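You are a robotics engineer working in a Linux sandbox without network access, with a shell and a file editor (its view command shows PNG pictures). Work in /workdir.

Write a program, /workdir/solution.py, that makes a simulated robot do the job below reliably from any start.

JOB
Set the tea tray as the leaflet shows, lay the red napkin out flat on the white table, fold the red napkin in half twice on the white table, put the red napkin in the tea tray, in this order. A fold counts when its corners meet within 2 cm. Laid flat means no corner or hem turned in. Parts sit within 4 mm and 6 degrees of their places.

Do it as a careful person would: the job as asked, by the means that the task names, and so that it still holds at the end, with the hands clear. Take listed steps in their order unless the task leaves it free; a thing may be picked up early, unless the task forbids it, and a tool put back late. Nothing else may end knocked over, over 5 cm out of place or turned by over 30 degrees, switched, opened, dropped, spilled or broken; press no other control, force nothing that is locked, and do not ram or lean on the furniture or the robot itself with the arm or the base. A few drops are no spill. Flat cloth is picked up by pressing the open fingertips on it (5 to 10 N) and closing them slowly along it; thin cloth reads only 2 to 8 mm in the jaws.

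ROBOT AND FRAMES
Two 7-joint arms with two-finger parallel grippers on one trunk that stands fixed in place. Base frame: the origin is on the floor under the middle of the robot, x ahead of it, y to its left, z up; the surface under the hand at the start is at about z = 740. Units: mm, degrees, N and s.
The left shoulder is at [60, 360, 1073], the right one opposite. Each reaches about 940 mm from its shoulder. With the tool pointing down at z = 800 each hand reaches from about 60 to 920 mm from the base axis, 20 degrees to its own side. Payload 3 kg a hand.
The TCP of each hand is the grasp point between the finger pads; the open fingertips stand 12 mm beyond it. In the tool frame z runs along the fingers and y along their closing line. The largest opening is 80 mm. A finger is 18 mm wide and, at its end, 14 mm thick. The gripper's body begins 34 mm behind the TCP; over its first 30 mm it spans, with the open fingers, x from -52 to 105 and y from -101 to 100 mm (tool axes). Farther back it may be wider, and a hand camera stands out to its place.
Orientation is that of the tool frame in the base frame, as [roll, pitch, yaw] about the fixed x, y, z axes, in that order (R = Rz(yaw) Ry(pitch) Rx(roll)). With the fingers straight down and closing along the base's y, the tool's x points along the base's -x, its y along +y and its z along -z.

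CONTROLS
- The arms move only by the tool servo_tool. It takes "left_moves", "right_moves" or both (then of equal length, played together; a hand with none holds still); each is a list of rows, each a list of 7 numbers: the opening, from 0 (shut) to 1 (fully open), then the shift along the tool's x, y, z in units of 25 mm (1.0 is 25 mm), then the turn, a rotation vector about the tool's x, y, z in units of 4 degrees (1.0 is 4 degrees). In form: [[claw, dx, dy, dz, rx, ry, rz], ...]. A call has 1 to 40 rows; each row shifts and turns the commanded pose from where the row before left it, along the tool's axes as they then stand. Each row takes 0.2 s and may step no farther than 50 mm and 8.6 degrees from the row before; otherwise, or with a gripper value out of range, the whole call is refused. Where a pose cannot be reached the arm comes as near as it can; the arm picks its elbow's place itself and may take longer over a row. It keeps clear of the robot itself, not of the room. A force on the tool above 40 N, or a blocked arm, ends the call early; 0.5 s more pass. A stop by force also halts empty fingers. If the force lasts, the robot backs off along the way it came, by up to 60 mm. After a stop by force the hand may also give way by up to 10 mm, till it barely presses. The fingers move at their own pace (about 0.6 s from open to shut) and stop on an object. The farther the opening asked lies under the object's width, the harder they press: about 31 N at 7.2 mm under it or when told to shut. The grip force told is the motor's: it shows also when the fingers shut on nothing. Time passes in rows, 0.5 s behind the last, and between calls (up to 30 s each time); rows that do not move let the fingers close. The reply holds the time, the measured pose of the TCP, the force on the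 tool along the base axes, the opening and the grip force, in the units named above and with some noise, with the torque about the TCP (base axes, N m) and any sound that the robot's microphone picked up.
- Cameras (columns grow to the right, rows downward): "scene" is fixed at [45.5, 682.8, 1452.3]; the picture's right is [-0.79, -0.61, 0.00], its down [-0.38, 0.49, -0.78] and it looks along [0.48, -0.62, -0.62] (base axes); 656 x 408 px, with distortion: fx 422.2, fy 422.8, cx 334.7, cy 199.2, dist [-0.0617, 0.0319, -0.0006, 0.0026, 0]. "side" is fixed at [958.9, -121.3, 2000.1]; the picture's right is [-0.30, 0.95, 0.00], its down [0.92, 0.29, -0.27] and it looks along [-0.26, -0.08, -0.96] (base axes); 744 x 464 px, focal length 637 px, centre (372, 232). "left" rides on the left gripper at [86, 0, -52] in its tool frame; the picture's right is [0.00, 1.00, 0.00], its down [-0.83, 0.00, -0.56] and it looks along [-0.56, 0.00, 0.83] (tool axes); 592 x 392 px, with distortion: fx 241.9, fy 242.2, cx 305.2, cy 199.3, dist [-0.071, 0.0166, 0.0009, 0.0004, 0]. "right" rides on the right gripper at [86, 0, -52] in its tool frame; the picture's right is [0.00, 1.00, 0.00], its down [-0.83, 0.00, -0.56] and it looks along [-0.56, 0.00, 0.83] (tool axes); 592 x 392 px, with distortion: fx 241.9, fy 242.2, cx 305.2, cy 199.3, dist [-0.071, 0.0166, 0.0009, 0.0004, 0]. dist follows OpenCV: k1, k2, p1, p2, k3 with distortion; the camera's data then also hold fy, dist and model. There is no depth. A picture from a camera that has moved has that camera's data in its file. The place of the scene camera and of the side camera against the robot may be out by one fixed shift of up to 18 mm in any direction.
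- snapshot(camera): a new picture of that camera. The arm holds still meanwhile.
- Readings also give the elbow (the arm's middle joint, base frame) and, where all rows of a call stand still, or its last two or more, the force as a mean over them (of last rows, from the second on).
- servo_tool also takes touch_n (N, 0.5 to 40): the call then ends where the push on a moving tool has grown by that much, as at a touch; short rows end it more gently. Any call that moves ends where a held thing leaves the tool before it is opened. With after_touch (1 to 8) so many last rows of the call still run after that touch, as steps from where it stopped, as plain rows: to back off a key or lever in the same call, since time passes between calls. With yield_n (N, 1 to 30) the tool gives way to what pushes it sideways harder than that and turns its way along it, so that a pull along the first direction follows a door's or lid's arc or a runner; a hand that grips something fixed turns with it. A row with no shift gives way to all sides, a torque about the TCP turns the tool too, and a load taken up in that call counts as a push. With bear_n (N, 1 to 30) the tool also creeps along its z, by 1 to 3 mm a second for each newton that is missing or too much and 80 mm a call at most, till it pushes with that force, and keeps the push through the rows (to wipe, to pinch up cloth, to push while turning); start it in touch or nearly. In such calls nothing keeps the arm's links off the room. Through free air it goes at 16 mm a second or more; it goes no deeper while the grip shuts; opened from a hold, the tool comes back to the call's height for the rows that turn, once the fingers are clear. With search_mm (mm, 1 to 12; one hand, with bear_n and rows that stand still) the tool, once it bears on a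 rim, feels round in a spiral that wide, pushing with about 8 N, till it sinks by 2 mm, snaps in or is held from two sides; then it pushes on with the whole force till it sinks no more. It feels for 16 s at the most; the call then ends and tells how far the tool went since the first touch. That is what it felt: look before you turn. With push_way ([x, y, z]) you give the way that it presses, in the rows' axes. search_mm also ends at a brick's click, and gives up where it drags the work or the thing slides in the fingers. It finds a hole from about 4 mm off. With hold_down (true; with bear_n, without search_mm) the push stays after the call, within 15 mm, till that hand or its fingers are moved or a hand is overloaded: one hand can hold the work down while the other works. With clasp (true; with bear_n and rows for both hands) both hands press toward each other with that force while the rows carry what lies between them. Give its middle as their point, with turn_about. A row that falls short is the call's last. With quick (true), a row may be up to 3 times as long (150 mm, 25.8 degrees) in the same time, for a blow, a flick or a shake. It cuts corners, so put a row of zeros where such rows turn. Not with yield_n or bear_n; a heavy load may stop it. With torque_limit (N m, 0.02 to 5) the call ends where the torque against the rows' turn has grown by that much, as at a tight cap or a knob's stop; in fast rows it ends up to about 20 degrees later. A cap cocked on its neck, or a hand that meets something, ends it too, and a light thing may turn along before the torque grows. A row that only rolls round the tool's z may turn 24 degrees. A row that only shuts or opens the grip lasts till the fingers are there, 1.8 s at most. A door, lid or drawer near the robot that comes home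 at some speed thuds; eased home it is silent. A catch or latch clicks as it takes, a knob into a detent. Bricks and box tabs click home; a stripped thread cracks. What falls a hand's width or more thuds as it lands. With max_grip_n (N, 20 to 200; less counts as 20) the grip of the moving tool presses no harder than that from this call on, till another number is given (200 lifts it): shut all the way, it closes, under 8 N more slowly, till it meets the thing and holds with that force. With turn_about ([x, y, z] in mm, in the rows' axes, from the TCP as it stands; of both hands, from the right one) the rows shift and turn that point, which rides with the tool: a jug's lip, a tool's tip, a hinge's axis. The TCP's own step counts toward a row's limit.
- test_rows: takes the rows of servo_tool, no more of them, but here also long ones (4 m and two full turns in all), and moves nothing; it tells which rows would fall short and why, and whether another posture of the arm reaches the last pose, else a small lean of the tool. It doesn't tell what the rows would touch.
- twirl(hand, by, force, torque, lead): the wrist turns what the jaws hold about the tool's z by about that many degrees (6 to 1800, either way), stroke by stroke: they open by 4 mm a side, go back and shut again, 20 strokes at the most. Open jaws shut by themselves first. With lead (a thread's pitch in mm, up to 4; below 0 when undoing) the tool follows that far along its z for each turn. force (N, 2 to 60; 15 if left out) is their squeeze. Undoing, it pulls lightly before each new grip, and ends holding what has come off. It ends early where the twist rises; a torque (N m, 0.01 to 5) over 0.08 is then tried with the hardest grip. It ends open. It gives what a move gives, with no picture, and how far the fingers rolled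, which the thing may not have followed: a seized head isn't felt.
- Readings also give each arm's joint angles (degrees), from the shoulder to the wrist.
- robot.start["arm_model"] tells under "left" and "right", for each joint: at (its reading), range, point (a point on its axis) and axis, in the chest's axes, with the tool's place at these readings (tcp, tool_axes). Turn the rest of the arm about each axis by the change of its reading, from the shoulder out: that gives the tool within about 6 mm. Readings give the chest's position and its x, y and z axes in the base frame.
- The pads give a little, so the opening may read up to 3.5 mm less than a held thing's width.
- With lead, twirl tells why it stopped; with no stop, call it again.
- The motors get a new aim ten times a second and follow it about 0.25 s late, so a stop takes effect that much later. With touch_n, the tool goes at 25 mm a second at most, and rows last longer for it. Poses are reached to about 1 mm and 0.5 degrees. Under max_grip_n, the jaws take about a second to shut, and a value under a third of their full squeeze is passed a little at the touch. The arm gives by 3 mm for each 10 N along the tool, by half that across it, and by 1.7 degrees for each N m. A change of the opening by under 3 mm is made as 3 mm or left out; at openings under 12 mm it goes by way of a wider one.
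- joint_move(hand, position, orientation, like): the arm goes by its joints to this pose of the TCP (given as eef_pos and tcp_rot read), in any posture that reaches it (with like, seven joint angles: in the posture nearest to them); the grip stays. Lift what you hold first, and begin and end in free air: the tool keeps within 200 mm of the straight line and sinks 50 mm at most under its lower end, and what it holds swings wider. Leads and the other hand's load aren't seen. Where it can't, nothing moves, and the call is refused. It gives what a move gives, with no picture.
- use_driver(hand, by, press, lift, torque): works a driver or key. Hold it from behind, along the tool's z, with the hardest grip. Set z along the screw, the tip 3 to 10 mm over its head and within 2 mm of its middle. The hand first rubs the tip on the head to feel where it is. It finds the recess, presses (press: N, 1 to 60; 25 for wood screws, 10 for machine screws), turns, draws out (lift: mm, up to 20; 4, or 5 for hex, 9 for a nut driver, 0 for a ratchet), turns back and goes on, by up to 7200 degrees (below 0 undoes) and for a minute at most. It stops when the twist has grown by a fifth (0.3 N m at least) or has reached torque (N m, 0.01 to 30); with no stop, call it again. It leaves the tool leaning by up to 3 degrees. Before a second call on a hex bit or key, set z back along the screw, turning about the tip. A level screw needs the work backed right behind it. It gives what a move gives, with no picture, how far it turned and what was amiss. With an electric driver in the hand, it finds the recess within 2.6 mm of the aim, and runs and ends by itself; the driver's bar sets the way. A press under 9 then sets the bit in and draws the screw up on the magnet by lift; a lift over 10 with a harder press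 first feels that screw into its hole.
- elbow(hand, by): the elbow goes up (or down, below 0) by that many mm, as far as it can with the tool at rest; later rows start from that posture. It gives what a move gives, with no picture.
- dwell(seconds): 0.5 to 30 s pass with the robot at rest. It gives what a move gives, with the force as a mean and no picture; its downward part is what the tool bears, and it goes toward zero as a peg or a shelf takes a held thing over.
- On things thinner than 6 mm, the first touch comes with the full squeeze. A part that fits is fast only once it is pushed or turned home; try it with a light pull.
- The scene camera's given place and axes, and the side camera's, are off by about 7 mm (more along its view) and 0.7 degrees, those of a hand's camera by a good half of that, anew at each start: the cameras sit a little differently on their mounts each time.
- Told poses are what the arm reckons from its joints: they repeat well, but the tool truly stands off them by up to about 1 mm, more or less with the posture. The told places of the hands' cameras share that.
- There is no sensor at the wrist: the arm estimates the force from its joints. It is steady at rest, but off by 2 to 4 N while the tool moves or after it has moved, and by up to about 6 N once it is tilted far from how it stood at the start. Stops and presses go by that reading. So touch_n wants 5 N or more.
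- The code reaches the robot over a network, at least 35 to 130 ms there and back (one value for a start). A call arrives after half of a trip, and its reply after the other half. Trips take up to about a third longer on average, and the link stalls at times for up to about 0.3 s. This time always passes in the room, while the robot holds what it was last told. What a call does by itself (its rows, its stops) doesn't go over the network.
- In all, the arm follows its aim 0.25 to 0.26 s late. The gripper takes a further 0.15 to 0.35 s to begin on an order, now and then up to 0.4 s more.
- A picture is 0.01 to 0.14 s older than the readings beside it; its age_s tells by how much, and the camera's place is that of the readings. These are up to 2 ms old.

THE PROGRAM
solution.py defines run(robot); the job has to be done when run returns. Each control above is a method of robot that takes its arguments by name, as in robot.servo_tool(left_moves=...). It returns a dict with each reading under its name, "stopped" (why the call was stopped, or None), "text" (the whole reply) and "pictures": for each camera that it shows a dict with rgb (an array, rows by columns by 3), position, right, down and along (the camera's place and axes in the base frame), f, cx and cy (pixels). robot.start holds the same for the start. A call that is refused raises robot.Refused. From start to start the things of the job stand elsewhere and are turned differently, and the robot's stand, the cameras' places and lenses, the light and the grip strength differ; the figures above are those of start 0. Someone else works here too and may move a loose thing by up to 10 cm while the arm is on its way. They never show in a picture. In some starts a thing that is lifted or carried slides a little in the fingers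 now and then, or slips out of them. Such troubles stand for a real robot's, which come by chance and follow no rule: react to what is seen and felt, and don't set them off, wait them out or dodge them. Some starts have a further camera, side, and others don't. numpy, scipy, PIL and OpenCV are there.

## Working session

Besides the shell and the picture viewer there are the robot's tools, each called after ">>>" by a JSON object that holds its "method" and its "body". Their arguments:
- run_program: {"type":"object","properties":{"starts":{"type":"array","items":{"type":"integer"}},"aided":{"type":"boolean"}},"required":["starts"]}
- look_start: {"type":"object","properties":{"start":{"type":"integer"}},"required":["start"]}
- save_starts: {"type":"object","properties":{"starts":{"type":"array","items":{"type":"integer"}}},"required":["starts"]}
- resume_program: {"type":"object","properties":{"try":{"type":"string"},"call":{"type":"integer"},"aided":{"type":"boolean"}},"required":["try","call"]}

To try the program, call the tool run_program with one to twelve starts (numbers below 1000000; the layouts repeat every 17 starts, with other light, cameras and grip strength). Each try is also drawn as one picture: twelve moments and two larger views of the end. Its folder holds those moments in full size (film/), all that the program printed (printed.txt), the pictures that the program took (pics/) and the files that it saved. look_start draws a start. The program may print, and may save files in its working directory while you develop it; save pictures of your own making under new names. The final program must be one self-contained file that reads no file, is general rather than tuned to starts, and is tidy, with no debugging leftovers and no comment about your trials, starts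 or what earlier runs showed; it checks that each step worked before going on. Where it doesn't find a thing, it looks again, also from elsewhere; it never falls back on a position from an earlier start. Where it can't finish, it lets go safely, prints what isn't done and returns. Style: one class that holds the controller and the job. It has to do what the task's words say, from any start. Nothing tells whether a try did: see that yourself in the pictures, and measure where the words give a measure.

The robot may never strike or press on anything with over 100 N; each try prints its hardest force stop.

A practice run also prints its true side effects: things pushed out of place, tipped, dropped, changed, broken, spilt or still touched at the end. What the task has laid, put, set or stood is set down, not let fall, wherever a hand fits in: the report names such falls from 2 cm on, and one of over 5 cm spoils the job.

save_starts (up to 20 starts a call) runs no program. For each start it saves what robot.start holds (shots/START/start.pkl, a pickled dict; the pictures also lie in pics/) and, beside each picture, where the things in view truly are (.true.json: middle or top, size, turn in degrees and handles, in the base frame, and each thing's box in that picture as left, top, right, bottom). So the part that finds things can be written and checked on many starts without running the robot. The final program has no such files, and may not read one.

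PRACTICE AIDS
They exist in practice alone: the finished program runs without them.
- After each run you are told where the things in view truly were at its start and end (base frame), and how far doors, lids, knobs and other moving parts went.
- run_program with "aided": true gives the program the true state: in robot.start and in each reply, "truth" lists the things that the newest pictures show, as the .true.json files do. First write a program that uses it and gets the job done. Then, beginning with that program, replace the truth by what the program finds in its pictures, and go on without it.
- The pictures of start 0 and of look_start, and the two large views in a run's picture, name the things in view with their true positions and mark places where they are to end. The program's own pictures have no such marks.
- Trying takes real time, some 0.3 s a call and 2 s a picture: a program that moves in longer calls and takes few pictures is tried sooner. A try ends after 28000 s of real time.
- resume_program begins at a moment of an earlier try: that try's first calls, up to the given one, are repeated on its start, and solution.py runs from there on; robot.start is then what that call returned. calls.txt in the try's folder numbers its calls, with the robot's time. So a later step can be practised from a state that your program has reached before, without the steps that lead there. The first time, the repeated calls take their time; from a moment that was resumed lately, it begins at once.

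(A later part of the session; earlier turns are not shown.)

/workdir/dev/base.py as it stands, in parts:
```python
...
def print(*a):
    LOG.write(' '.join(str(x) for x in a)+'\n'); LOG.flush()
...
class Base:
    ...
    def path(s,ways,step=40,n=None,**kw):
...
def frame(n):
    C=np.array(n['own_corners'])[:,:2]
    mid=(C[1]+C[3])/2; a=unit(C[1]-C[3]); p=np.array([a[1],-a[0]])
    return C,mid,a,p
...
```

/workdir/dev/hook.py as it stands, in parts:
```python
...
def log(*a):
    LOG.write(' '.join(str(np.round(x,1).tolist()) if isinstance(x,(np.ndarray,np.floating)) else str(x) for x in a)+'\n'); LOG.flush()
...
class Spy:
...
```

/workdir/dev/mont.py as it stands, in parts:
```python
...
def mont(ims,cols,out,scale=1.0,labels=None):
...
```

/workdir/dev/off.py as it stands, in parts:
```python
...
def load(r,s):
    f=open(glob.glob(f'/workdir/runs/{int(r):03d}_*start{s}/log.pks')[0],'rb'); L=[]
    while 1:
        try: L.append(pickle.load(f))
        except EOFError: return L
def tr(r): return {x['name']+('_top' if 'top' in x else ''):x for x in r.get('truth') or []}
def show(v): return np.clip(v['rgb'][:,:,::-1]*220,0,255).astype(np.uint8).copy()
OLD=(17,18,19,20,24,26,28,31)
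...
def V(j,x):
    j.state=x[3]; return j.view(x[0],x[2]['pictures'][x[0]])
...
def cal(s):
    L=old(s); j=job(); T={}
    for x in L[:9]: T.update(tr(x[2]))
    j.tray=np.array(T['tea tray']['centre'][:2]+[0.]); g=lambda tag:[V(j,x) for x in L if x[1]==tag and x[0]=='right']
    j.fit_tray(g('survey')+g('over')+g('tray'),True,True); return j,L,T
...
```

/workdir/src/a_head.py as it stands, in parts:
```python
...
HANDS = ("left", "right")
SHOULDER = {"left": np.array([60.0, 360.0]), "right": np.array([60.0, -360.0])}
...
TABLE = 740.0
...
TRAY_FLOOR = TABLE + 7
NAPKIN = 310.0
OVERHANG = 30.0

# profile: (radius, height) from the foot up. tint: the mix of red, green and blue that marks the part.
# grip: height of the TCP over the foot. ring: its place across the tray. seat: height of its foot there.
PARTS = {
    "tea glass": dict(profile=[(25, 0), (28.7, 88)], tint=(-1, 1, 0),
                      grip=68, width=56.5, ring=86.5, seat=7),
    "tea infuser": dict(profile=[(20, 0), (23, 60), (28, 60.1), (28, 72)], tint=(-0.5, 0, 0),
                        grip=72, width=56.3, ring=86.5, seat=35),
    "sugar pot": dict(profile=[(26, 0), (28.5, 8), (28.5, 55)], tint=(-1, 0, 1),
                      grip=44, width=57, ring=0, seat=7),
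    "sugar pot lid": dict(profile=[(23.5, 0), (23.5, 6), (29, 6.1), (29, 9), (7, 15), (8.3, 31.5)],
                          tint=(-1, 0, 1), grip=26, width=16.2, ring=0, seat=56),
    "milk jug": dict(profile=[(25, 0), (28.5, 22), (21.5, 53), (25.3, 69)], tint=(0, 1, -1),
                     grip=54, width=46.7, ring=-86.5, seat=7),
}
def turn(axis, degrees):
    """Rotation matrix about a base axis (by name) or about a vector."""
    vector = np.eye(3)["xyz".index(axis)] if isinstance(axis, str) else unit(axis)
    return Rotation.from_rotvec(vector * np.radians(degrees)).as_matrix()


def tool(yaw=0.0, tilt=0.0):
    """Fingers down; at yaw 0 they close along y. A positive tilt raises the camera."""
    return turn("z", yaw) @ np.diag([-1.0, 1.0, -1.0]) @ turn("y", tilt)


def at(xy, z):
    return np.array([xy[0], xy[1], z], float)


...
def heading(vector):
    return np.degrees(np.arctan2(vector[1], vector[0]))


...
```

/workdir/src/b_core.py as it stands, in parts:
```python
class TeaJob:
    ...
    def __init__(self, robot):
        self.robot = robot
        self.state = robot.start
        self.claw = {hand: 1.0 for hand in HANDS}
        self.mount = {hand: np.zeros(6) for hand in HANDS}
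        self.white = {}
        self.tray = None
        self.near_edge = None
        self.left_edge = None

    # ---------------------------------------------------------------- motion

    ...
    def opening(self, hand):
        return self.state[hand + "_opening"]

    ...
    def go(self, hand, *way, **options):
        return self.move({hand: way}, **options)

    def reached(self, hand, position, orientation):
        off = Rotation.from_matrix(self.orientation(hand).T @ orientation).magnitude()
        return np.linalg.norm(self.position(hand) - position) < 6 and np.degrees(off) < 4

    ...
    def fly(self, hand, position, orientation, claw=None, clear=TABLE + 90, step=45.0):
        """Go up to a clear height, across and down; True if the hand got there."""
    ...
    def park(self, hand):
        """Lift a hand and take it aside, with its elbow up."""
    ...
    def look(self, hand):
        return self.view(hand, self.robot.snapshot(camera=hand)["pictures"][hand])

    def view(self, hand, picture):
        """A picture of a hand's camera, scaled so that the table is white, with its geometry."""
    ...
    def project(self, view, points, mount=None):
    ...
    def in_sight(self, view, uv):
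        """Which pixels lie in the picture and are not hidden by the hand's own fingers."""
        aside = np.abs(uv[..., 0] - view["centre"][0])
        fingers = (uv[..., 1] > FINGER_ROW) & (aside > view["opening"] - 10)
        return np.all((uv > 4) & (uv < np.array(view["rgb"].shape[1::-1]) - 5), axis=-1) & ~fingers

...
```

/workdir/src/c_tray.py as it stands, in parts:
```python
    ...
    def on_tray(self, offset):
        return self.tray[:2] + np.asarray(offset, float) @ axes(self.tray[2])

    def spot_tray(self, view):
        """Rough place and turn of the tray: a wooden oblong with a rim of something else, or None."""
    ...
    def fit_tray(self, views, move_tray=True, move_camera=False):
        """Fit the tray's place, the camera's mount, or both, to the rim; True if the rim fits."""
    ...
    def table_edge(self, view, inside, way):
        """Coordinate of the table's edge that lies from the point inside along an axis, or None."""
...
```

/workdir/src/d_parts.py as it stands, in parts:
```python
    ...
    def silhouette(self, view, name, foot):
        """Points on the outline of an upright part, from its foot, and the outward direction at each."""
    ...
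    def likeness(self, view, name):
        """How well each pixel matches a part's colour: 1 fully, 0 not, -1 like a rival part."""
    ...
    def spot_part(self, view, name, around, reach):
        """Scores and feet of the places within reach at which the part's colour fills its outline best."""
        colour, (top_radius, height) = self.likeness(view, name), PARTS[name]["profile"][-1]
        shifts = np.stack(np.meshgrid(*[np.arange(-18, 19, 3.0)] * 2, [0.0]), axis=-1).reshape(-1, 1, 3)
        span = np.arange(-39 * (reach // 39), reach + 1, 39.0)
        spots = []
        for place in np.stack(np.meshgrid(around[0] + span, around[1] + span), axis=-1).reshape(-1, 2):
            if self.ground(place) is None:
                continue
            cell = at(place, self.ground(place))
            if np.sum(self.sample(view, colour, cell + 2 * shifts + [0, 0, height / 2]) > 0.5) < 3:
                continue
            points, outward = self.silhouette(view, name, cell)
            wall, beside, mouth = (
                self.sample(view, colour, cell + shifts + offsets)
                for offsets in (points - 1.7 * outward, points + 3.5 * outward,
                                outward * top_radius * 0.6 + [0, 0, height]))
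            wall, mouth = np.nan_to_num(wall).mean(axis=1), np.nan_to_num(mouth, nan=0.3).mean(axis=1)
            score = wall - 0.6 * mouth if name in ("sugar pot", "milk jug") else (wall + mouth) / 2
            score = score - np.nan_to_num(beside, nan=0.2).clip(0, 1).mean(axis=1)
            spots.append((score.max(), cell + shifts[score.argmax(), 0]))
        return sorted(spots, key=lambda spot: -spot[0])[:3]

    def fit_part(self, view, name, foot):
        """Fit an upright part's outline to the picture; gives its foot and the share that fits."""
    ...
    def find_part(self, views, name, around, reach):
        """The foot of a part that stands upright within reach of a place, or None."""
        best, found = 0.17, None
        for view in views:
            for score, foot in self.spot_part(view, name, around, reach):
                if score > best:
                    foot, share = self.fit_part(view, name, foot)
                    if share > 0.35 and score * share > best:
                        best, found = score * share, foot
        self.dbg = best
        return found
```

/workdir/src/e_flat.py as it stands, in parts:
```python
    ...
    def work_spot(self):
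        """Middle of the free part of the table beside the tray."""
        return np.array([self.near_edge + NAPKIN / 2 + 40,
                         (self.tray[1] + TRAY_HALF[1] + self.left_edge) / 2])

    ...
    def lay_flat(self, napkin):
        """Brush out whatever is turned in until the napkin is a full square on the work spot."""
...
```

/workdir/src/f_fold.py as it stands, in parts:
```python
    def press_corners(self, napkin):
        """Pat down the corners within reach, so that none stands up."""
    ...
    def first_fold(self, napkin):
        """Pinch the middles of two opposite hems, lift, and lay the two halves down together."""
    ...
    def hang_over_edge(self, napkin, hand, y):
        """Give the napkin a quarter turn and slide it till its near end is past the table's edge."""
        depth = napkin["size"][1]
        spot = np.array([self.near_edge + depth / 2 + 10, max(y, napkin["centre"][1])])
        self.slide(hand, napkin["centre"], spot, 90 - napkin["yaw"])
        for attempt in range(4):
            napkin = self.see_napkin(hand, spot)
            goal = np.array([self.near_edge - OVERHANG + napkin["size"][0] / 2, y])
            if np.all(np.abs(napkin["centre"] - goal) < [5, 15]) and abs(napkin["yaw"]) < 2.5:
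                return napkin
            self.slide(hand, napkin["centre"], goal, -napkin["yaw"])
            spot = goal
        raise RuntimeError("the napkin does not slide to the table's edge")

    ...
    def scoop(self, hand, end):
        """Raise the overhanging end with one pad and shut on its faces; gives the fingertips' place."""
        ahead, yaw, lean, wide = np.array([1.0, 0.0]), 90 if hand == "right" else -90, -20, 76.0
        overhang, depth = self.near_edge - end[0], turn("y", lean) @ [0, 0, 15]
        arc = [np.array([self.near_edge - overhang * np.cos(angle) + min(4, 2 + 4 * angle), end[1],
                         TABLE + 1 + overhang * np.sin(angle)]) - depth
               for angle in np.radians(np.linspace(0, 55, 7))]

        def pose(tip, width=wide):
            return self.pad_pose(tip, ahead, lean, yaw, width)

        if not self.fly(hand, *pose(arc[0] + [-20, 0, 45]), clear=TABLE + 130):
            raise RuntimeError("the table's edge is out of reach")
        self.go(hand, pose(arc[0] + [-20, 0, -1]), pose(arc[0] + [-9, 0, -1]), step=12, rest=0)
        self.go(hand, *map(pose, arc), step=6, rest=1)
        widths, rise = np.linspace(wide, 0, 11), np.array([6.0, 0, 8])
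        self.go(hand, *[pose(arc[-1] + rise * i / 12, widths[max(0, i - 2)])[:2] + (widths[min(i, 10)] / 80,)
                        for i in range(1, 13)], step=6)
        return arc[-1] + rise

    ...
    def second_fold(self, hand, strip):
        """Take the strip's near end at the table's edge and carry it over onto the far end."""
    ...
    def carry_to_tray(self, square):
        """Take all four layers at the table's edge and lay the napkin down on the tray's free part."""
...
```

```bash
cd /workdir && ls runs | head -80 | tr '\n' ' '; ls shots | tr '\n' ' '; cat dev/e1.py | head -150; cat dev/pk.py dev/mont.py
```

```text
002_start6 003_start8 004_start2 004_start4 004_start8 005_start10 005_start12 005_start15 005_start16 005_start2 005_start4 005_start5 005_start6 005_start8 006_start17 006_start18 006_start19 006_start20 006_start24 006_start26 006_start28 006_start31 007_start10 007_start12 007_start15 007_start16 007_start2 007_start4 007_start5 007_start6 007_start8 008_start12 008_start16 008_start2 008_start4 008_start6 008_start8 009_start16 010_start12 010_start16 010_start2 010_start4 010_start6 010_start8 011_start12 012_start12 013_start12 014_start12 015_start12 016_start12 017_start12 018_start12 019_start12 020_start12 021_start12 022_start0 022_start1 022_start10 022_start11 022_start2 022_start3 022_start4 022_start5 022_start6 022_start7 022_start8 022_start9 023_start0 024_start12 025_start12 026_start12 027_start12 028_start6 029_start0 030_start7 031_start0 032_start7 033_start7 0 1 10 11 12 13 14 15 16 2 3 4 5 6 7 8 9 def run(robot):
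    b=Base(robot)
    print(type(robot.start['truth']), robot.start['truth'])
    T=b.truth(robot.start)
    tray=np.array(T['tea tray']['centre']); nap=np.array(T['red napkin']['centre'])
    lf=np.array(T['leaflet']['centre']) if 'leaflet' in T else tray+[265,0,123]
    b.go('right',[lf[0]-170,lf[1]+100,960],tool(0,0))
    print(b.last['text'])
    b.snap('right','a')
    b.go('right',[lf[0]-130,lf[1]+100,930],tool(0,-25))
    b.snap('right','b')
    b.go('right',[lf[0]-130,lf[1]-100,930],tool(0,-25))
    b.snap('right','c')
    b.go('right',[lf[0]-160,lf[1]-100,850],tool(0,-25))
    b.snap('right','d')
    b.go('right',[lf[0]-160,lf[1]+100,850],tool(0,-25))
    b.snap('right','e')
    b.go('right',[tray[0]-50,tray[1]-140,900],tool(0,20))
    b.snap('right','rings')
    for k in ['tea infuser','sugar pot','milk jug','sugar pot lid','tea glass']:
        c=np.array(T[k]['centre'])
        b.go('right',[c[0]-10,c[1],870],tool(0,0))
        b.snap('right',k)
    b.go('right',[500,-300,1000],tool(0,0))
    b.go('left',[nap[0]-80,nap[1],900],tool(0,20))
    b.snap('left','nap')
    b.go('left',[nap[0]-150,nap[1],800],tool(0,0))
    b.snap('left','nap2')
import sys,pickle,glob,cv2,numpy as np
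sys.path.insert(0,'/workdir/dev')
from mont import mont
def load(a):
    r,s=a.split('_'); f=open(glob.glob(f'/workdir/runs/{int(r):03d}_*start{s}/log.pks')[0],'rb'); L=[]
    while 1:
        try: L.append(pickle.load(f))
        except EOFError: return L
if __name__=='__main__':
    # pk.py run_start[,..] cols scale  sel(cam or tag substring or index list) [crop x0,x1,y0,y1]
    ims=[];lab=[]
    for a in sys.argv[1].split(','):
        L=load(a); sel=sys.argv[4]
        if sel[0].isdigit() or sel[0]=='-': ids=[i%len(L) for p in sel.split(',') for i in (range(*map(int,p.split(':'))) if ':' in p else [int(p)])]
        else: ids=[i for i,x in enumerate(L) if sel in x[0]+' '+x[1]]
        for i in ids:
            c,t,r,l=L[i]; im=r['pictures'][c]['rgb'][:,:,::-1].copy()
            if len(sys.argv)>5: x0,x1,y0,y1=map(int,sys.argv[5].split(',')); im=im[y0:y1,x0:x1].copy()
            im=np.clip(im*(220/np.percentile(im,99)),0,255).astype(np.uint8)
            ims.append(im); lab.append(f'{a.split("_")[1]}:{i} {t[-22:]}')
    mont(ims,int(sys.argv[2]),'/workdir/v/a.png',float(sys.argv[3]),lab); print(len(ims))
import sys,cv2,numpy as np
def mont(ims,cols,out,scale=1.0,labels=None):
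    ims=[cv2.imread(i) if isinstance(i,str) else i for i in ims]
    ims=[cv2.resize(i,None,fx=scale,fy=scale,interpolation=cv2.INTER_AREA if scale<1 else cv2.INTER_CUBIC) if scale!=1 else i.copy() for i in ims]
    h=max(i.shape[0] for i in ims);w=max(i.shape[1] for i in ims)
    rows=(len(ims)+cols-1)//cols
    M=np.zeros((rows*h,cols*w,3),np.uint8)
    for k,i in enumerate(ims):
        if i.ndim==2: i=cv2.cvtColor(i,cv2.COLOR_GRAY2BGR)
        if labels: cv2.putText(i,str(labels[k]),(4,16),0,0.5,(0,255,255),1)
        M[k//cols*h:k//cols*h+i.shape[0],k%cols*w:k%cols*w+i.shape[1]]=i
    cv2.imwrite(out,M)
if __name__=='__main__':
    mont(sys.argv[4:],int(sys.argv[2]),sys.argv[1],float(sys.argv[3]),labels=[a.replace('pics/','')[-28:] for a in sys.argv[4:]])
```

```bash
cd /workdir && grep -l "infuser" dev/*.py; python3 - <<'E'
import pickle,json,glob
for s in range(17):
    T={}
    for f in glob.glob(f'shots/{s}/pics/*.true.json'):
        d=json.load(open(f))
        d=d if isinstance(d,list) else d.get('things',d)
        for x in d: T[x['name']]=x
    t=T['tea tray']['centre']
    print(s,[round(a) for a in t[:2]],*[n.split()[-1]+str([round(T[n]['centre'][0]-t[0]),round(T[n]['centre'][1]-t[1])]) if n in T else n+'?' for n in ['tea glass','tea infuser','sugar pot','sugar pot lid','milk jug','red napkin'] if n not in T or 'centre' in T[n]], [k for k in T if k not in ['tea glass','tea infuser','sugar pot','sugar pot lid','milk jug','red napkin','tea tray','white table']])
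E
```

```text
dev/e1.py
dev/e4.py
dev/e5.py
dev/prof.py
dev/t2.py
0 [725, -160] glass[-194, 190] infuser[-115, -266] pot[-200, -137] lid[-203, 107] jug[-229, 10] napkin[-31, 439] []
1 [725, -260] glass[-220, 227] infuser[-191, -184] pot[-193, -313] lid[-212, -15] jug[-226, 83] napkin[30, 421] []
2 [675, -310] glass[-216, 201] infuser[-196, -228] pot[-211, -117] lid[-219, 118] jug[-218, -30] napkin[9, 443] ['pizza box lid flap']
3 [725, -260] glass[-244, 233] infuser[-155, -248] pot[-186, -72] lid[-186, 140] jug[-214, 16] napkin[-56, 455] []
4 [575, -310] glass[-203, 221] infuser[-196, -224] pot[-85, -298] lid[-187, 110] jug[-246, -5] napkin[13, 395] []
5 [675, -260] glass[-209, 213] infuser[-183, -242] pot[-204, -105] lid[-223, 106] jug[-214, 8] napkin[-51, 452] ['leaflet']
6 [625, -210] glass[-209, 220] infuser[-188, -255] pot[-208, -146] lid[-201, 106] jug[-188, 17] napkin[-79, 424] ['leaflet']
7 [525, -110] glass[-203, 226] infuser[-103, -303] pot[-184, -106] lid[-235, 129] jug[-200, 30] napkin[-82, 438] ['leaflet']
8 [625, -210] glass[-191, 175] infuser[-158, -241] pot[-190, -109] lid[-224, 87] jug[-182, 2] napkin[12, 381] ['leaflet']
9 [725, -310] glass[-214, 196] infuser[-221, -90] pot[-71, -268] lid[-186, 116] jug[-185, 10] napkin[-59, 457] []
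10 [675, -210] glass[-256, 292] infuser[-136, -243] pot[-194, -131] lid[-198, 173] jug[-187, -46] napkin[-64, 436] []
11 [675, -160] glass[-195, 233] infuser[-193, -205] pot[-213, -79] lid[-192, 138] jug[-207, 27] napkin[-53, 449] ['leaflet']
12 [625, -260] glass[-124, 236] infuser[-155, -242] pot[-205, -75] lid[-211, 159] jug[-202, 32] napkin[26, 417] ['leaflet']
13 [725, -260] glass[-242, 283] infuser[-205, -177] pot[-189, -62] lid[-206, 112] jug[-227, 30] napkin[-9, 429] []
14 [675, -160] glass[-194, 227] infuser[-214, -215] pot[-186, -84] lid[-210, 121] jug[-183, 7] napkin[-1, 422] ['leaflet']
15 [625, -210] glass[-238, 303] infuser[-143, -320] pot[-205, -68] lid[-210, 144] jug[-201, 29] napkin[-20, 457] ['leaflet']
16 [625, -210] glass[-219, 212] infuser[-209, -258] pot[-200, -84] lid[-218, 116] jug[-243, 22] napkin[-12, 420] ['pizza box lid flap']
```

```bash
cd /workdir && cat dev/e5.py; cat runs/006_start17/printed.txt | head -40; ls runs/006_start17
```

```text
PARTS=[('tea glass',68,0,86.5,7),('tea infuser',72,0,86.5,35),('sugar pot',44,-8,0,7),('sugar pot lid',26,0,0,56),('milk jug',54,0,-86.5,7)]
def still(b,h,n=2): b.path({h:[(None,None,None)]},n=[n])
def goto(b,h,pts,step=45,**kw):
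    way=pts+[(pts[-1][0],pts[-1][1],None)]*1
    n=b.counts(h,way,step); n[-1]=2
    b.path({h:way},n=n,**kw)
def run(robot):
    b=Base(robot); L=layout(b)
    T=b.truth(robot.start); tray=np.array(T['tea tray']['centre'])
    def look(tag):
        r=b.snap('right',tag); T.update(b.truth(r)); return r
    goto(b,'left',[([520,400,1060],tool(0,20),1)]); b.snap('left','survey')
    goto(b,'right',[([520,-230,1080],tool(0,20),1)]); look('survey')
    if L in(0,1,2):
        for t in(.5,.5,1):
            b.last=robot.dwell(seconds=t); print('dwell',b.pos('right'),b.last['right_tcp_rot'],look('dwell')['pictures']['right']['position'])
    for tag,(dx,dy,z,yaw,tilt) in [('over',(-130,120,980,0,20)),('over',(-130,-140,980,0,20)),('tray',(-20,-100,910,-60,15)),('tray',(-10,-70,920,0,25)),('tray',(-10,-60,920,90,20))]:
        goto(b,'right',[(tray+[dx,dy,z-750],tool(yaw,tilt),1)]); r=look(tag)
        print('cam',r['pictures']['right']['position'])
    for name,hz,tilt,rx,seat in PARTS:
        Q=tool(0,tilt); H=T[name]['size'][2]; w=.55 if 'lid' in name else 1
        for k in range(3):
            c=np.array(T[name]['centre'])
            goto(b,'right',[(P3(b.pos('right'),max(b.pos('right')[2],890)),None,None),(P3(c,890),Q,w),(P3(c,740+H+45),Q,w)]); look('hover '+name)
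            if np.linalg.norm(np.array(T[name]['centre'])-c)>2: print('MOVED',name,c,T[name]['centre']); continue
            goto(b,'right',[(P3(c,740+hz),Q,w)],step=15); look('at '+name)
            if np.linalg.norm(np.array(T[name]['centre'])-c)>2: print('MOVED late',name,c,T[name]['centre']); continue
            break
        b.path({'right':[(None,None,0),(None,None,0)]},n=[1,1]); look('grip '+name)
        def rel(tag):
            t=T[name]; print('HELD',tag,name,np.round(np.array(t['centre'])-b.pos('right')+[0,0,hz-H/2],1),'tilt',t['tilt'],'open',b.last['right_opening'])
        rel('grip')
        goto(b,'right',[(P3(c,740+hz+25),Q,0)],step=15); look('lift '+name); rel('lift')
        goal=np.array(T['tea tray']['centre'])+[rx,-129,0]
        up=740+hz+115
        goto(b,'right',[(P3(c,up),Q,0),(P3(goal,up),Q,0),(P3(goal,740+hz+seat+(75 if 'inf' in name else 25)),Q,0)],step=30); look('above '+name); rel('above')
        b.go('right',P3(goal,740+hz+seat-4),Q,step=4,touch_n=6); look('down '+name); rel('down')
        print('SEAT',name,b.pos('right')[2]-740-hz,T[name]['centre'],goal)
        b.path({'right':[(None,None,w),(None,None,w)]},n=[2,1])
        goto(b,'right',[(P3(goal,900),Q,w)],step=30); look('done '+name)
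        print('DONE',name,np.array(T[name]['centre'])-goal,T[name]['tilt'],T[name]['foot_top_z'])
    goto(b,'right',[(tray+[-60,-40,170],tool(0,10),1)]); look('final')
calls.txt
film
film.png
log.pkl
log.txt
pics
printed.txt
solution.py
```

View /workdir/start0/pics/000_side.png

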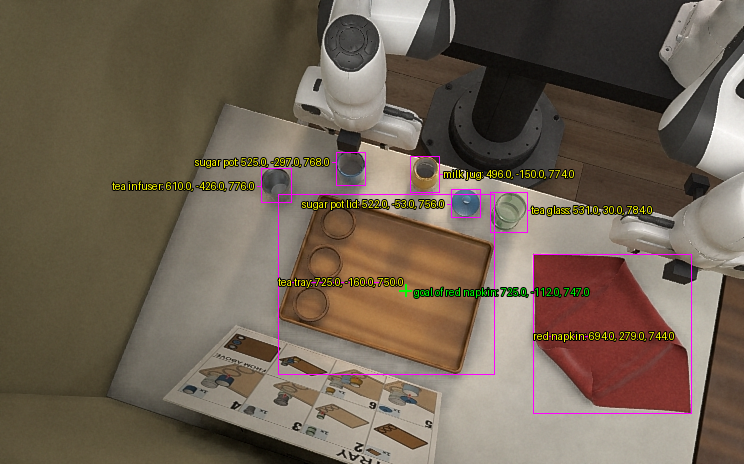

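```bash
cd /workdir && python3 - <<'E'
import re
p='src/d_parts.py'; s=open(p).read()
s=s.replace('''        colour, (top_radius, height) = self.likeness(view, name), PARTS[name]["profile"][-1]
''','''        colour, (top_radius, height) = np.float32(self.likeness(view, name)), PARTS[name]["profile"][-1]
        for other, foot in self.feet.items():
            if other != name and (foot - view["place"]) @ view["axes"][2] > 80:
                outline = self.project(view, foot + self.silhouette(view, other, foot)[0])
                cv2.fillConvexPoly(colour, cv2.convexHull(np.int32(outline.round())), 0.0)
''')
open(p,'w').write(s)
p='src/b_core.py'; s=open(p).read()
s=s.replace('''        self.tray = None
        self.near_edge = None
        self.left_edge = None
''','''        self.tray = None
        self.near_edge = self.left_edge = self.wall = None
        self.feet = {}
        self.done = []
''')
open(p,'w').write(s)
E
cat > dev/t4.py <<'E'
import sys,time; sys.path.insert(0,'/workdir/dev')
from off import *
np.set_printoptions(precision=1)
S={}; N={}
from multiprocessing import Pool
def one(s):
    out=[];S=[]
    j,L,T=cal(s); j.near_edge=j.tray[0]-275; j.wall=j.tray[1]-454; off=np.append(j.tray[:2]-T['tea tray']['centre'][:2],0); T={}
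    for x in L:
        k,_,n0=x[1].partition(' '); T.update(tr(x[2]))
        if x[0]!='right' or k not in('hover','over','survey'): continue
        v=V(j,x)
        for n in PARTS:
            if n not in T: continue
            f=foot(T[n])+off; t0=time.time()
            if f[2]>750 or abs(f[1]-j.tray[1]+129)<5 and f[0]>j.tray[0]-100: continue
            j.feet={m:foot(T[m])+off for m in PARTS if m in T and (m!='tea infuser' or k=='hover')}
            h=j.find_part([v],n,j.tray[:2]-[100,0] if k!='hover' else f[:2]+[11,7],400 if k!='hover' else 130); kk=k if n!=n0 else 'own'
            vis=j.in_sight(v,j.project(v,f+[[0,0,0],[0,25,70],[0,-25,70],[-25,0,70],[25,0,70]])).all()
            if h is None:
                if vis: out.append(f"{s} {x[1]} {n} none {j.project(v,f).round()}")
            elif np.linalg.norm(h-f)>4: out.append(f"{s} {x[1]} {n} WRONG {j.dbg:.2f} {h-f} {j.project(v,f).round()} {vis}")
            else: S.append(((n,kk),[j.dbg,*(h-f),time.time()-t0]))
    return out,S
if __name__=='__main__':
  for out,s in Pool(4).map(one,OLD):
    for o in out: print(o)
    for k,v in s: S.setdefault(k,[]).append(v)
  for k in sorted(S):
    a=np.array(S[k]); print(k,len(a),'val %.2f %.2f'%(a[:,0].min(),np.median(a[:,0])),'mean',a[:,1:3].mean(0),'sd',a[:,1:3].std(0),'t %.1f'%a[:,4].max())
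E
nproc; time python3 dev/t4.py
```

```text
2
17 over tea glass WRONG 0.20 [ -7.  -81.1   0. ] [550. 141.] False
26 over tea infuser none [343. 119.]
26 hover tea infuser sugar pot lid WRONG 0.58 [1.2 4.  0. ] [524. 208.] False
28 survey tea infuser none [225. 153.]
28 over tea infuser WRONG 0.22 [3.  4.6 0. ] [ 64. 141.] False
('milk jug', 'hover') 12 val 0.19 0.31 mean [0.1 0.3] sd [0.6 1. ] t 0.4
('milk jug', 'over') 16 val 0.32 0.52 mean [ 0.6 -0.1] sd [0.4 0.7] t 0.4
('milk jug', 'own') 8 val 0.44 0.58 mean [-0.3  0.2] sd [0.3 0.3] t 0.3
('milk jug', 'survey') 8 val 0.27 0.47 mean [0.5 0.1] sd [0.3 0.5] t 0.2
('sugar pot', 'hover') 5 val 0.23 0.36 mean [0.7 0.4] sd [0.5 0.8] t 0.2
('sugar pot', 'over') 15 val 0.18 0.53 mean [ 0.6 -0. ] sd [0.7 0.7] t 0.2
('sugar pot', 'own') 8 val 0.35 0.53 mean [0.7 0.4] sd [0.3 0.3] t 0.3
('sugar pot', 'survey') 7 val 0.39 0.44 mean [ 0.6 -0.2] sd [0.7 0.9] t 0.2
('sugar pot lid', 'hover') 8 val 0.47 0.96 mean [ 1.  -0.3] sd [0.4 0.9] t 0.2
('sugar pot lid', 'over') 16 val 0.87 0.96 mean [0.4 0.5] sd [0.5 1.1] t 0.2
('sugar pot lid', 'own') 9 val 0.70 0.92 mean [1.1 0.3] sd [0.7 0.6] t 0.1
('sugar pot lid', 'survey') 8 val 0.91 0.95 mean [0.2 0.3] sd [0.4 0.8] t 0.1
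('tea glass', 'over') 8 val 0.57 0.66 mean [ 0.6 -0.2] sd [0.4 0.6] t 0.3
('tea glass', 'own') 8 val 0.41 0.51 mean [0.3 0.4] sd [0.4 0.5] t 0.4
('tea glass', 'survey') 8 val 0.43 0.69 mean [ 0.2 -0. ] sd [0.6 0.6] t 0.5
('tea infuser', 'over') 9 val 0.24 0.34 mean [ 0.9 -0.2] sd [0.8 0.4] t 0.6
('tea infuser', 'own') 10 val 0.22 0.32 mean [ 0.3 -0.2] sd [0.4 0.5] t 0.4
('tea infuser', 'survey') 7 val 0.23 0.38 mean [ 0.4 -0.2] sd [0.9 0.3] t 0.4
real	0m15.534s
user	0m29.680s
sys	0m0.510s
```

```bash
cd /workdir && cat > dev/t5.py <<'E'
import sys,time; sys.path.insert(0,'/workdir/dev')
from off import *
ims=[];lab=[]
for s in OLD:
    j,L,T=cal(s); j.near_edge=j.tray[0]-275; j.wall=j.tray[1]-454; off=np.append(j.tray[:2]-T['tea tray']['centre'][:2],0); T={}; c=0
    n='tea infuser'
    for x in L:
        k,_,n0=x[1].partition(' '); T.update(tr(x[2]))
        if x[0]!='right' or not(k in('over','survey') or x[1]=='hover tea infuser'): continue
        v=V(j,x); f=foot(T[n])+off
        uv=j.project(v,f+[0,0,40]).astype(int)
        if not j.in_sight(v,j.project(v,f+[[0,0,0],[0,25,70],[0,-25,70],[-25,0,70],[25,0,70]])).all() or c==3: continue
        c+=1
        j.feet={m:foot(T[m])+off for m in PARTS if m in T}
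        sp=j.spot_part(v,n,f[:2]+[11,7],130); sc,ft=min(sp,key=lambda a:np.linalg.norm(a[1]-f)); ff,sh=j.fit_part(v,n,ft)
        r=int(70*242/np.linalg.norm(f+[0,0,40]-v['place'])); im=cv2.getRectSubPix(show(v),(2*r,2*r),(float(uv[0]),float(uv[1])))
        ims.append(cv2.resize(im,(150,150),interpolation=cv2.INTER_CUBIC)); lab.append(f'{s} {sc:.2f} {sh:.2f}')
mont(ims,6,'v/a.png',1,lab)
E
python3 dev/t5.py
```

```text
(no output)
```

View /workdir/v/a.png

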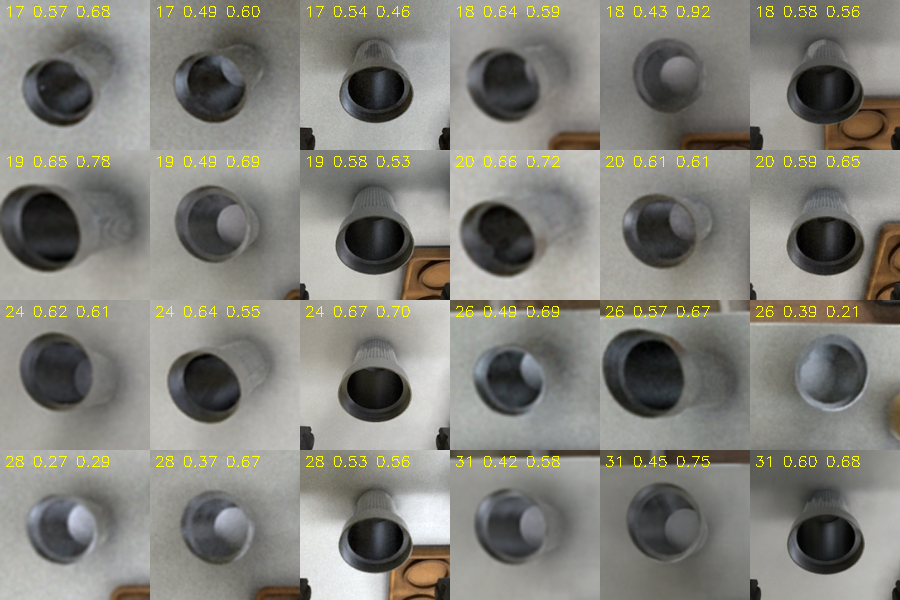

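```bash
cd /workdir && python3 - <<'E'
p='src/d_parts.py'; s=open(p).read()
s=s.replace("        self.dbg = best\n","")
open(p,'w').write(s)
p='src/a_head.py'; s=open(p).read()
s=s.replace('''OVERHANG = 30.0
''','''OVERHANG = 23.0                 # how far the napkin is slid past the table's edge to be taken
RING_ROW = -129.0               # place of the three rings along the tray
CARRY = TABLE + 38              # height of a carried part's foot
# The gripper's body and its open fingers: low and high corners of boxes in the tool frame.
HAND_BOXES = np.array([[(-52, -101, -200), (105, 100, -34)], [(-11, -62, -34), (11, 62, 12)]], float)
''')
s=s.replace('''# grip: height of the TCP over the foot. ring: its place across the tray. seat: height of its foot there.
''','''# grip: height of the TCP over the foot. width: what the jaws hold. tilt: of the hand that holds it.
# ring: its place across the tray. seat: height of its foot there. entry: height to bring it in at.
''')
s=s.replace("grip=68, width=56.5, ring=86.5, seat=7","grip=68, width=56.5, tilt=0, ring=86.5, seat=7, entry=38")
s=s.replace("grip=72, width=56.3, ring=86.5, seat=35","grip=72, width=56.3, tilt=0, ring=86.5, seat=35, entry=112")
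s=s.replace("grip=44, width=57, ring=0, seat=7","grip=44, width=57, tilt=-8, ring=0, seat=7, entry=38")
s=s.replace("tint=(-1, 0, 1), grip=26, width=16.2, ring=0, seat=56","tint=(-1, 0, 1), grip=26, width=16.2, tilt=0, ring=0, seat=56, entry=78")
s=s.replace("grip=54, width=46.7, ring=-86.5, seat=7","grip=54, width=46.7, tilt=0, ring=-86.5, seat=7, entry=38")
open(p,'w').write(s)

p='src/c_tray.py'; s=open(p).read()
s+='''    def look_from(self, hand, offset, height, yaw, tilt):
        """A picture from a place over the tray."""
        self.fly(hand, at(self.on_tray(offset), TABLE + height), tool(yaw, tilt), 1.0, clear=TABLE + 150)
        return self.look(hand)

    def follow_tray(self, view):
        """Take the tray's place from a view if it has moved; False if the tray does not show."""
        before = self.tray
        if before is None or not self.fit_tray([view]):
            self.tray = self.spot_tray(view)
            if self.tray is None or not self.fit_tray([view]):
                self.tray = before
                return False
        if before is not None and np.all(np.abs(self.tray - before) < [1.5, 1.5, 0.5]):
            self.tray = before
        return True

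    def find_tray(self):
        """Look over the table from high up until the tray shows."""
        for x, y, yaw in ((560, -200, 0), (620, -320, 0), (480, -100, 0), (600, 0, -20), (500, -400, 20)):
            self.fly("right", np.array([x, y, TABLE + 360]), tool(yaw, 22), 1.0, clear=TABLE + 200)
            if self.follow_tray(self.look("right")):
                return
        raise RuntimeError("the tray cannot be found")

    def calibrate(self, hand, poses):
        """Set a hand's camera true on the tray's rim; gives the views that were taken for it."""
        for attempt in range(3):
            views = [self.look_from(hand, *pose) for pose in poses]
            if self.fit_tray(views, move_tray=hand == "right", move_camera=True):
                return views
            self.park(hand)
            self.find_tray()
            self.park("right")
        raise RuntimeError("the tray's rim does not show clearly")

    def find_edge(self, hand, view, offset, way):
        """The table's edge, from a place beside the tray outward; looks closer if it does not show."""
        for step in range(4):
            edge = self.table_edge(view, self.on_tray(offset), way)
            if edge is not None:
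                return edge
            view = self.look_from(hand, np.array(offset) + np.array(way) * 60 * step, 280, 0, 20)
        raise RuntimeError("the table's edge cannot be found")

    def survey(self):
        """Find the tray, the table's edges and the parts."""
        self.park("left")
        self.find_tray()
        views = self.calibrate("right", [((-20, -100), 170, -60, 15), ((-10, -70), 180, 0, 25),
                                         ((-10, -60), 180, 90, 20), ((-130, -140), 240, 0, 20),
                                         ((-130, 120), 240, 0, 20)])
        self.wall = self.find_edge("right", views[3], (0, -230), (0, -1))
        self.near_edge = self.find_edge("right", views[4], (-160, 120), (-1, 0))
        self.note_parts(views[3:])

'''
open(p,'w').write(s)
E
cat > src/d_set.py <<'E'

    def note_parts(self, views, near_only=False):
        """Note where the loose parts stand in these views; gives the names of those that show."""
        shown = []
        for name in ("milk jug", "sugar pot", "sugar pot lid", "tea glass", "tea infuser"):
            if name not in self.done and (name in self.feet or not near_only):
                around, reach = (self.feet[name], 160) if near_only else (self.tray, 520)
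                foot = self.find_part(views, name, around, reach)
                if foot is not None:
                    self.feet[name] = foot
                    shown.append(name)
        return shown

    def search_part(self, name):
        """Look over the table from several places until a part shows."""
        self.feet.pop(name, None)
        for offset in ((-130, -140), (-130, 120), (-190, -260), (-190, 0), (-130, 260), (0, -130), (0, 100)):
            if name in self.note_parts([self.look_from("right", offset, 240, 0, 20)]):
                return
        raise RuntimeError(f"the {name} cannot be found standing")

    # ------------------------------------------------------ setting the tray

    def seat(self, name):
        """Where a part's foot belongs."""
        return at(self.on_tray([PARTS[name]["ring"], RING_ROW]), TABLE + PARTS[name]["seat"])

    def clearance(self, name, position, orientation):
        """Least distance from the open right hand to the wall and to the parts other than this one."""
        angles = np.radians(np.arange(0, 360, 20))
        circle = np.stack([np.cos(angles), np.sin(angles), 0 * angles], axis=1)
        points = [[position[0] + x, self.wall, position[2] + 60] for x in range(-150, 151, 15)]
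        for other, foot in self.feet.items():
            if other != name:
                points += [p for radius, z in PARTS[other]["profile"] for p in foot + circle * radius + [0, 0, z]]
        local = ((np.array(points) - position) @ orientation)[:, None]
        outside = np.maximum(HAND_BOXES[:, 0] - local, local - HAND_BOXES[:, 1])
        return (np.linalg.norm(outside.clip(0), axis=2) + outside.max(axis=2).clip(max=0)).min()

    def grip_pose(self, name):
        """The orientation in which the hand takes a part with the most room round it."""
        position = self.feet[name] + [0, 0, PARTS[name]["grip"]]

        def worth(yaw):
            return min(self.clearance(name, position, tool(yaw, PARTS[name]["tilt"])), 14) - abs(yaw) / 20

        return tool(max(range(-150, 151, 15), key=worth), PARTS[name]["tilt"])

    def hover(self, name):
        """Bring the open hand over a part, looking and following until it stands right below."""
        part = PARTS[name]
        for attempt in range(7):
            if name not in self.feet:
                self.search_part(name)
            foot, pose = self.feet[name], self.grip_pose(name)
            self.fly("right", foot + [0, 0, max(part["profile"][-1][1] + 45, 105)], pose,
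                     min(1.0, (part["width"] + 30) / 80), clear=TABLE + 150)
            if name not in self.note_parts([self.look("right")], near_only=True):
                del self.feet[name]
            elif np.linalg.norm(self.feet[name] - foot) < 12:
                return pose
        raise RuntimeError(f"the {name} does not show clearly")

    def holds(self, name):
        return abs(self.opening("right") - PARTS[name]["width"] + 1) < 6

    def release(self, name):
        """Open the right hand and lift it clear of the parts."""
        self.held = None
        self.go("right", (None, None, min(1.0, (PARTS[name]["width"] + 24) / 80)), (None, None, None),
                (at(self.position("right"), TABLE + 160), None, None), least=[2, 2, 4], step=30)

    def take(self, name):
        """Grip a part from above; True if the jaws hold it."""
        pose, part = self.hover(name), PARTS[name]
        grip = self.feet[name] + [0, 0, part["grip"]]
        above = self.feet[name] + [0, 0, part["profile"][-1][1] + 20]
        if (self.go("right", (at(grip, self.position("right")[2]), None, None), (above, pose, None), rest=0)
                and self.go("right", (grip, pose, None), step=5, touch_n=8)
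                and self.reached("right", grip, pose)):
            self.go("right", (None, None, 0.0), rest=1)
            if self.holds(name):
                self.held = name
                return True
        self.release(name)
        return False

    def way_round(self, name, start, goal):
        """A place to pass on the way so that a part carried low keeps off the others, or None."""
        others = np.array([foot[:2] for other, foot in self.feet.items() if other != name]).reshape(-1, 2)
        room = np.minimum(80, np.linalg.norm(others - np.array([start, goal])[:, None], axis=2).min(axis=0) - 1)
        share = np.linspace(0, 1, 40)[:, None]
        places = [(start + goal) / 2] + [self.on_tray((x, y)) for x in range(-200, 61, 20)
                                         for y in range(-320, 301, 20)]
        for via in sorted(places, key=lambda p: np.linalg.norm(p - start) + np.linalg.norm(p - goal)):
            path = np.concatenate([start + share * (via - start), via + share * (goal - via)])
            if np.all(np.linalg.norm(path[:, None] - others, axis=2) > room):
                return via
        return None

    def carry(self, name):
        """Carry the held part low to its place and hold it over it; True if it is still in the hand."""
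        part, start = PARTS[name], self.position("right")[:2]
        pose, stage = tool(self.tray[2], part["tilt"]), self.on_tray([part["ring"] - 20, RING_ROW + 95])
        via, low, entry = self.way_round(name, start, stage), CARRY + part["grip"], TABLE + part["entry"] + part["grip"]
        if via is None:
            via, low = (start + stage) / 2, TABLE + 120 + part["grip"]
        self.go("right", (at(start, low), None, None), step=12, rest=0)
        if self.holds(name):
            self.go("right", (at(via, low), pose, None), (at(stage, low), None, None), step=18)
        if self.holds(name):
            self.follow_tray(self.look("right"))
            self.go("right", (at(stage, entry), None, None), (at(self.seat(name), entry), pose, None), step=15)
        return self.holds(name)

    def lower(self, name, foot):
        """Lower the held part until it rests; gives how far it stays above the foot's height."""
        rest = foot + [0, 0, PARTS[name]["grip"]]
        self.go("right", (rest - [0, 0, 4], None, None), step=4, touch_n=6)
        return self.position("right")[2] - rest[2]

    def set_aside(self, name):
        """Stand the held part on a free place of the tray."""
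        def room(place):
            return min([np.linalg.norm(foot - place) for other, foot in self.feet.items() if other != name] + [150])

        place = max((at(self.on_tray((x, y)), TRAY_FLOOR) for y in (0, 60, 120) for x in (-30, 30, -80)), key=room)
        high = max(self.position("right")[2] + 10, TABLE + PARTS[name]["entry"] + PARTS[name]["grip"])
        self.go("right", (at(self.position("right"), high), None, None), (at(place, high), None, None), step=15)
        self.lower(name, place)
        self.feet[name] = place
        self.release(name)

    def sits(self, name, view):
        """Whether a view shows a part at its place."""
        foot, share = self.fit_part(view, name, self.seat(name))
        return share > 0.3 and np.linalg.norm(foot - self.seat(name)) < 3.5

    def set_part(self, name):
        """Take a part to its place, again and again until it is seen to sit there."""
        for attempt in range(5):
            if not self.take(name):
                continue
            if not self.carry(name):
                self.release(name)
                del self.feet[name]
                continue
            if self.lower(name, self.seat(name)) > 12:
                self.set_aside(name)
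                continue
            self.feet[name] = self.seat(name)
            self.release(name)
            view = self.look("right")
            self.follow_tray(view)
            if self.sits(name, view):
                self.done.append(name)
                return
        raise RuntimeError(f"the {name} does not sit in its place")

E
cat > src/g_job.py <<'E'

    # --------------------------------------------------------------- the job

    def set_tray(self):
        for name in PARTS:
            self.set_part(name)
        self.park("right")

    def survey_left(self):
        """Set the left camera true and measure the free part of the table with it."""
        view = self.look_from("left", (-90, 400), 335, 0, 15)
        self.calibrate("left", [((-60, 270), 170, -80, 10), ((-150, 200), 190, -45, 10),
                                ((-170, 150), 260, 0, 15)])
        self.left_edge = self.find_edge("left", view, (-100, 300), (0, 1))
        self.near_edge = self.find_edge("left", view, (-160, 350), (-1, 0))
E
python3 - <<'E'
p='/workdir/src/b_core.py'; s=open(p).read()
s=s.replace("        self.done = []\n","        self.done = []\n        self.held = None\n")
open(p,'w').write(s)
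p='/workdir/src/e_flat.py'; s=open(p).read()
s=s.replace("self.near_edge + NAPKIN / 2 + 40","self.near_edge + NAPKIN / 2 + 52")
open(p,'w').write(s)
p='/workdir/src/f_fold.py'; s=open(p).read()
s=s.replace('''        overhang, depth = self.near_edge - end[0], turn("y", lean) @ [0, 0, 15]
        arc = [np.array([self.near_edge - overhang * np.cos(angle) + min(4, 2 + 4 * angle), end[1],
                         TABLE + 1 + overhang * np.sin(angle)]) - depth''','''        hinge, depth = self.near_edge + 9, turn("y", lean) @ [0, 0, 15]
        arc = [np.array([hinge - (hinge - end[0]) * np.cos(angle) + min(4, 2 + 4 * angle), end[1],
                         TABLE + 1 + (hinge - end[0]) * np.sin(angle)]) - depth''')
s=s.replace("< [5, 15])","< [4, 15])").replace("self.near_edge + depth / 2 + 10","self.near_edge + depth / 2 + 20")
open(p,'w').write(s)
E
sed -i 's/\[a-f\]/[a-g]/' mk.sh dev/off.py
cat > dev/nap_dev.py <<'E'
class Dev(TeaJob):
    def aided(s): return bool(s.robot.T)
    def see_napkin(s,hand,around):
        n=super().see_napkin(hand,around); s.short(n); return n
    def short(s,n):
        x=''
        if 'red napkin' in s.robot.T:
            t=s.robot.T['red napkin']; C=np.array(t['own_corners']); x=' '.join('(%d,%d,%d)'%tuple(c) for c in C-[*C[1,:2],740])+f" top {t['top_z']} max {np.linalg.norm(C[:,None]-C,axis=2).max():.0f}"
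        log('N',f"c{np.round(n['centre']-s.tray[:2])} yaw {n['yaw']} size {n['size'].round()} gap {n['gaps'].max():.0f} area {n['area']/310**2:.2f} |",x)
    def tf(s,name):
        t=s.robot.T.get(name); return np.array(t['centre'][:2]+[t['foot_top_z'][0]],float) if t else np.full(3,np.nan)
    def hover(s,name):
        p=super().hover(name); log('P hover',name,s.feet[name],'err',s.feet[name]-s.tf(name),'yaw %.0f'%heading(-p[:,0]),'clear %.0f'%s.clearance(name,s.feet[name]+[0,0,PARTS[name]['grip']],p)); return p
    def take(s,name):
        r=super().take(name)
        if not r: log('P TAKE FAILED',name)
        return r
    def carry(s,name):
        r=super().carry(name)
        if not r: log('P CARRY FAILED',name)
        return r
    def search_part(s,name): log('P SEARCH',name); return super().search_part(name)
    def lower(s,name,foot):
        r=super().lower(name,foot); s.low=r; return r
    def sits(s,name,view):
        foot,share=s.fit_part(view,name,s.seat(name)); r=super().sits(name,view); t=s.robot.T.get('tea tray')
        log('P sits',name,r,'low %.1f'%s.low,'off',(foot-s.seat(name))[:2],'share %.2f'%share,*(('true',s.tf(name)-[t['centre'][0]+PARTS[name]['ring'],t['centre'][1]-129,740+PARTS[name]['seat']],s.robot.T[name]['tilt']) if t and name in s.robot.T else ())); return r
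    def note(s,tag):
        t=s.robot.T.get('tea tray')
        log('S',tag,s.robot.n,'tray',s.tray,t and t['centre'],'edges',np.array([s.near_edge or np.nan,s.left_edge or np.nan,s.wall])-s.tray[[0,1,1]],'mount',s.mount['right'],s.mount['left'])
        pickle.dump({k:v for k,v in s.__dict__.items() if k not in('robot','state')},open(f'state_{s.robot.n}.pk','wb'))
    def restore(s,path):
        s.__dict__.update(pickle.load(open(path,'rb'))); s.claw={h:min(1,s.opening(h)/80) for h in HANDS}
    def now(s,tag):
        s.robot.snapshot(camera="side")
def counter():
    import os
    for i in range(1000):
        try: os.close(os.open(f'/workdir/dev/cnt/{i}',os.O_CREAT|os.O_EXCL)); return i
        except FileExistsError: pass
E
cat > dev/e21.py <<'E'
def run(robot):
    s=Dev(Spy(robot))
    try:
        s.survey(); s.note('survey'); s.set_tray(); s.note('set'); s.survey_left(); s.note('left')
        n=s.lay_flat(s.see_napkin('left',s.work_spot())); s.press_corners(n); s.note('flat'); n=s.see_napkin('left',s.work_spot())
        s.first_fold(n); s.park('right'); s.note('fold1'); n=s.see_napkin('left',s.work_spot())
        y=s.tray[1]+285; hand='right' if np.linalg.norm([s.near_edge+297,y]-SHOULDER['right'])<760 else 'left'
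        if hand=='left': y=max(y,110)
        else: s.park('left')
        n=s.hang_over_edge(n,hand,y); s.note('edge '+hand)
        s.second_fold(hand,n); n=s.see_napkin(hand,n['centre']+[70,0]); s.note('fold2')
        n=s.hang_over_edge(n,hand,y); s.park('left'); s.note('edge')
        s.carry_to_tray(n); n=s.see_napkin('right',s.tray[:2]+[-20,48]); s.park('right')
    except RuntimeError as e: log('S FAILED',e)
E
./mk.sh e21; python3 -c "import solution"; rm -f log.txt
```

```text
(no output)
```

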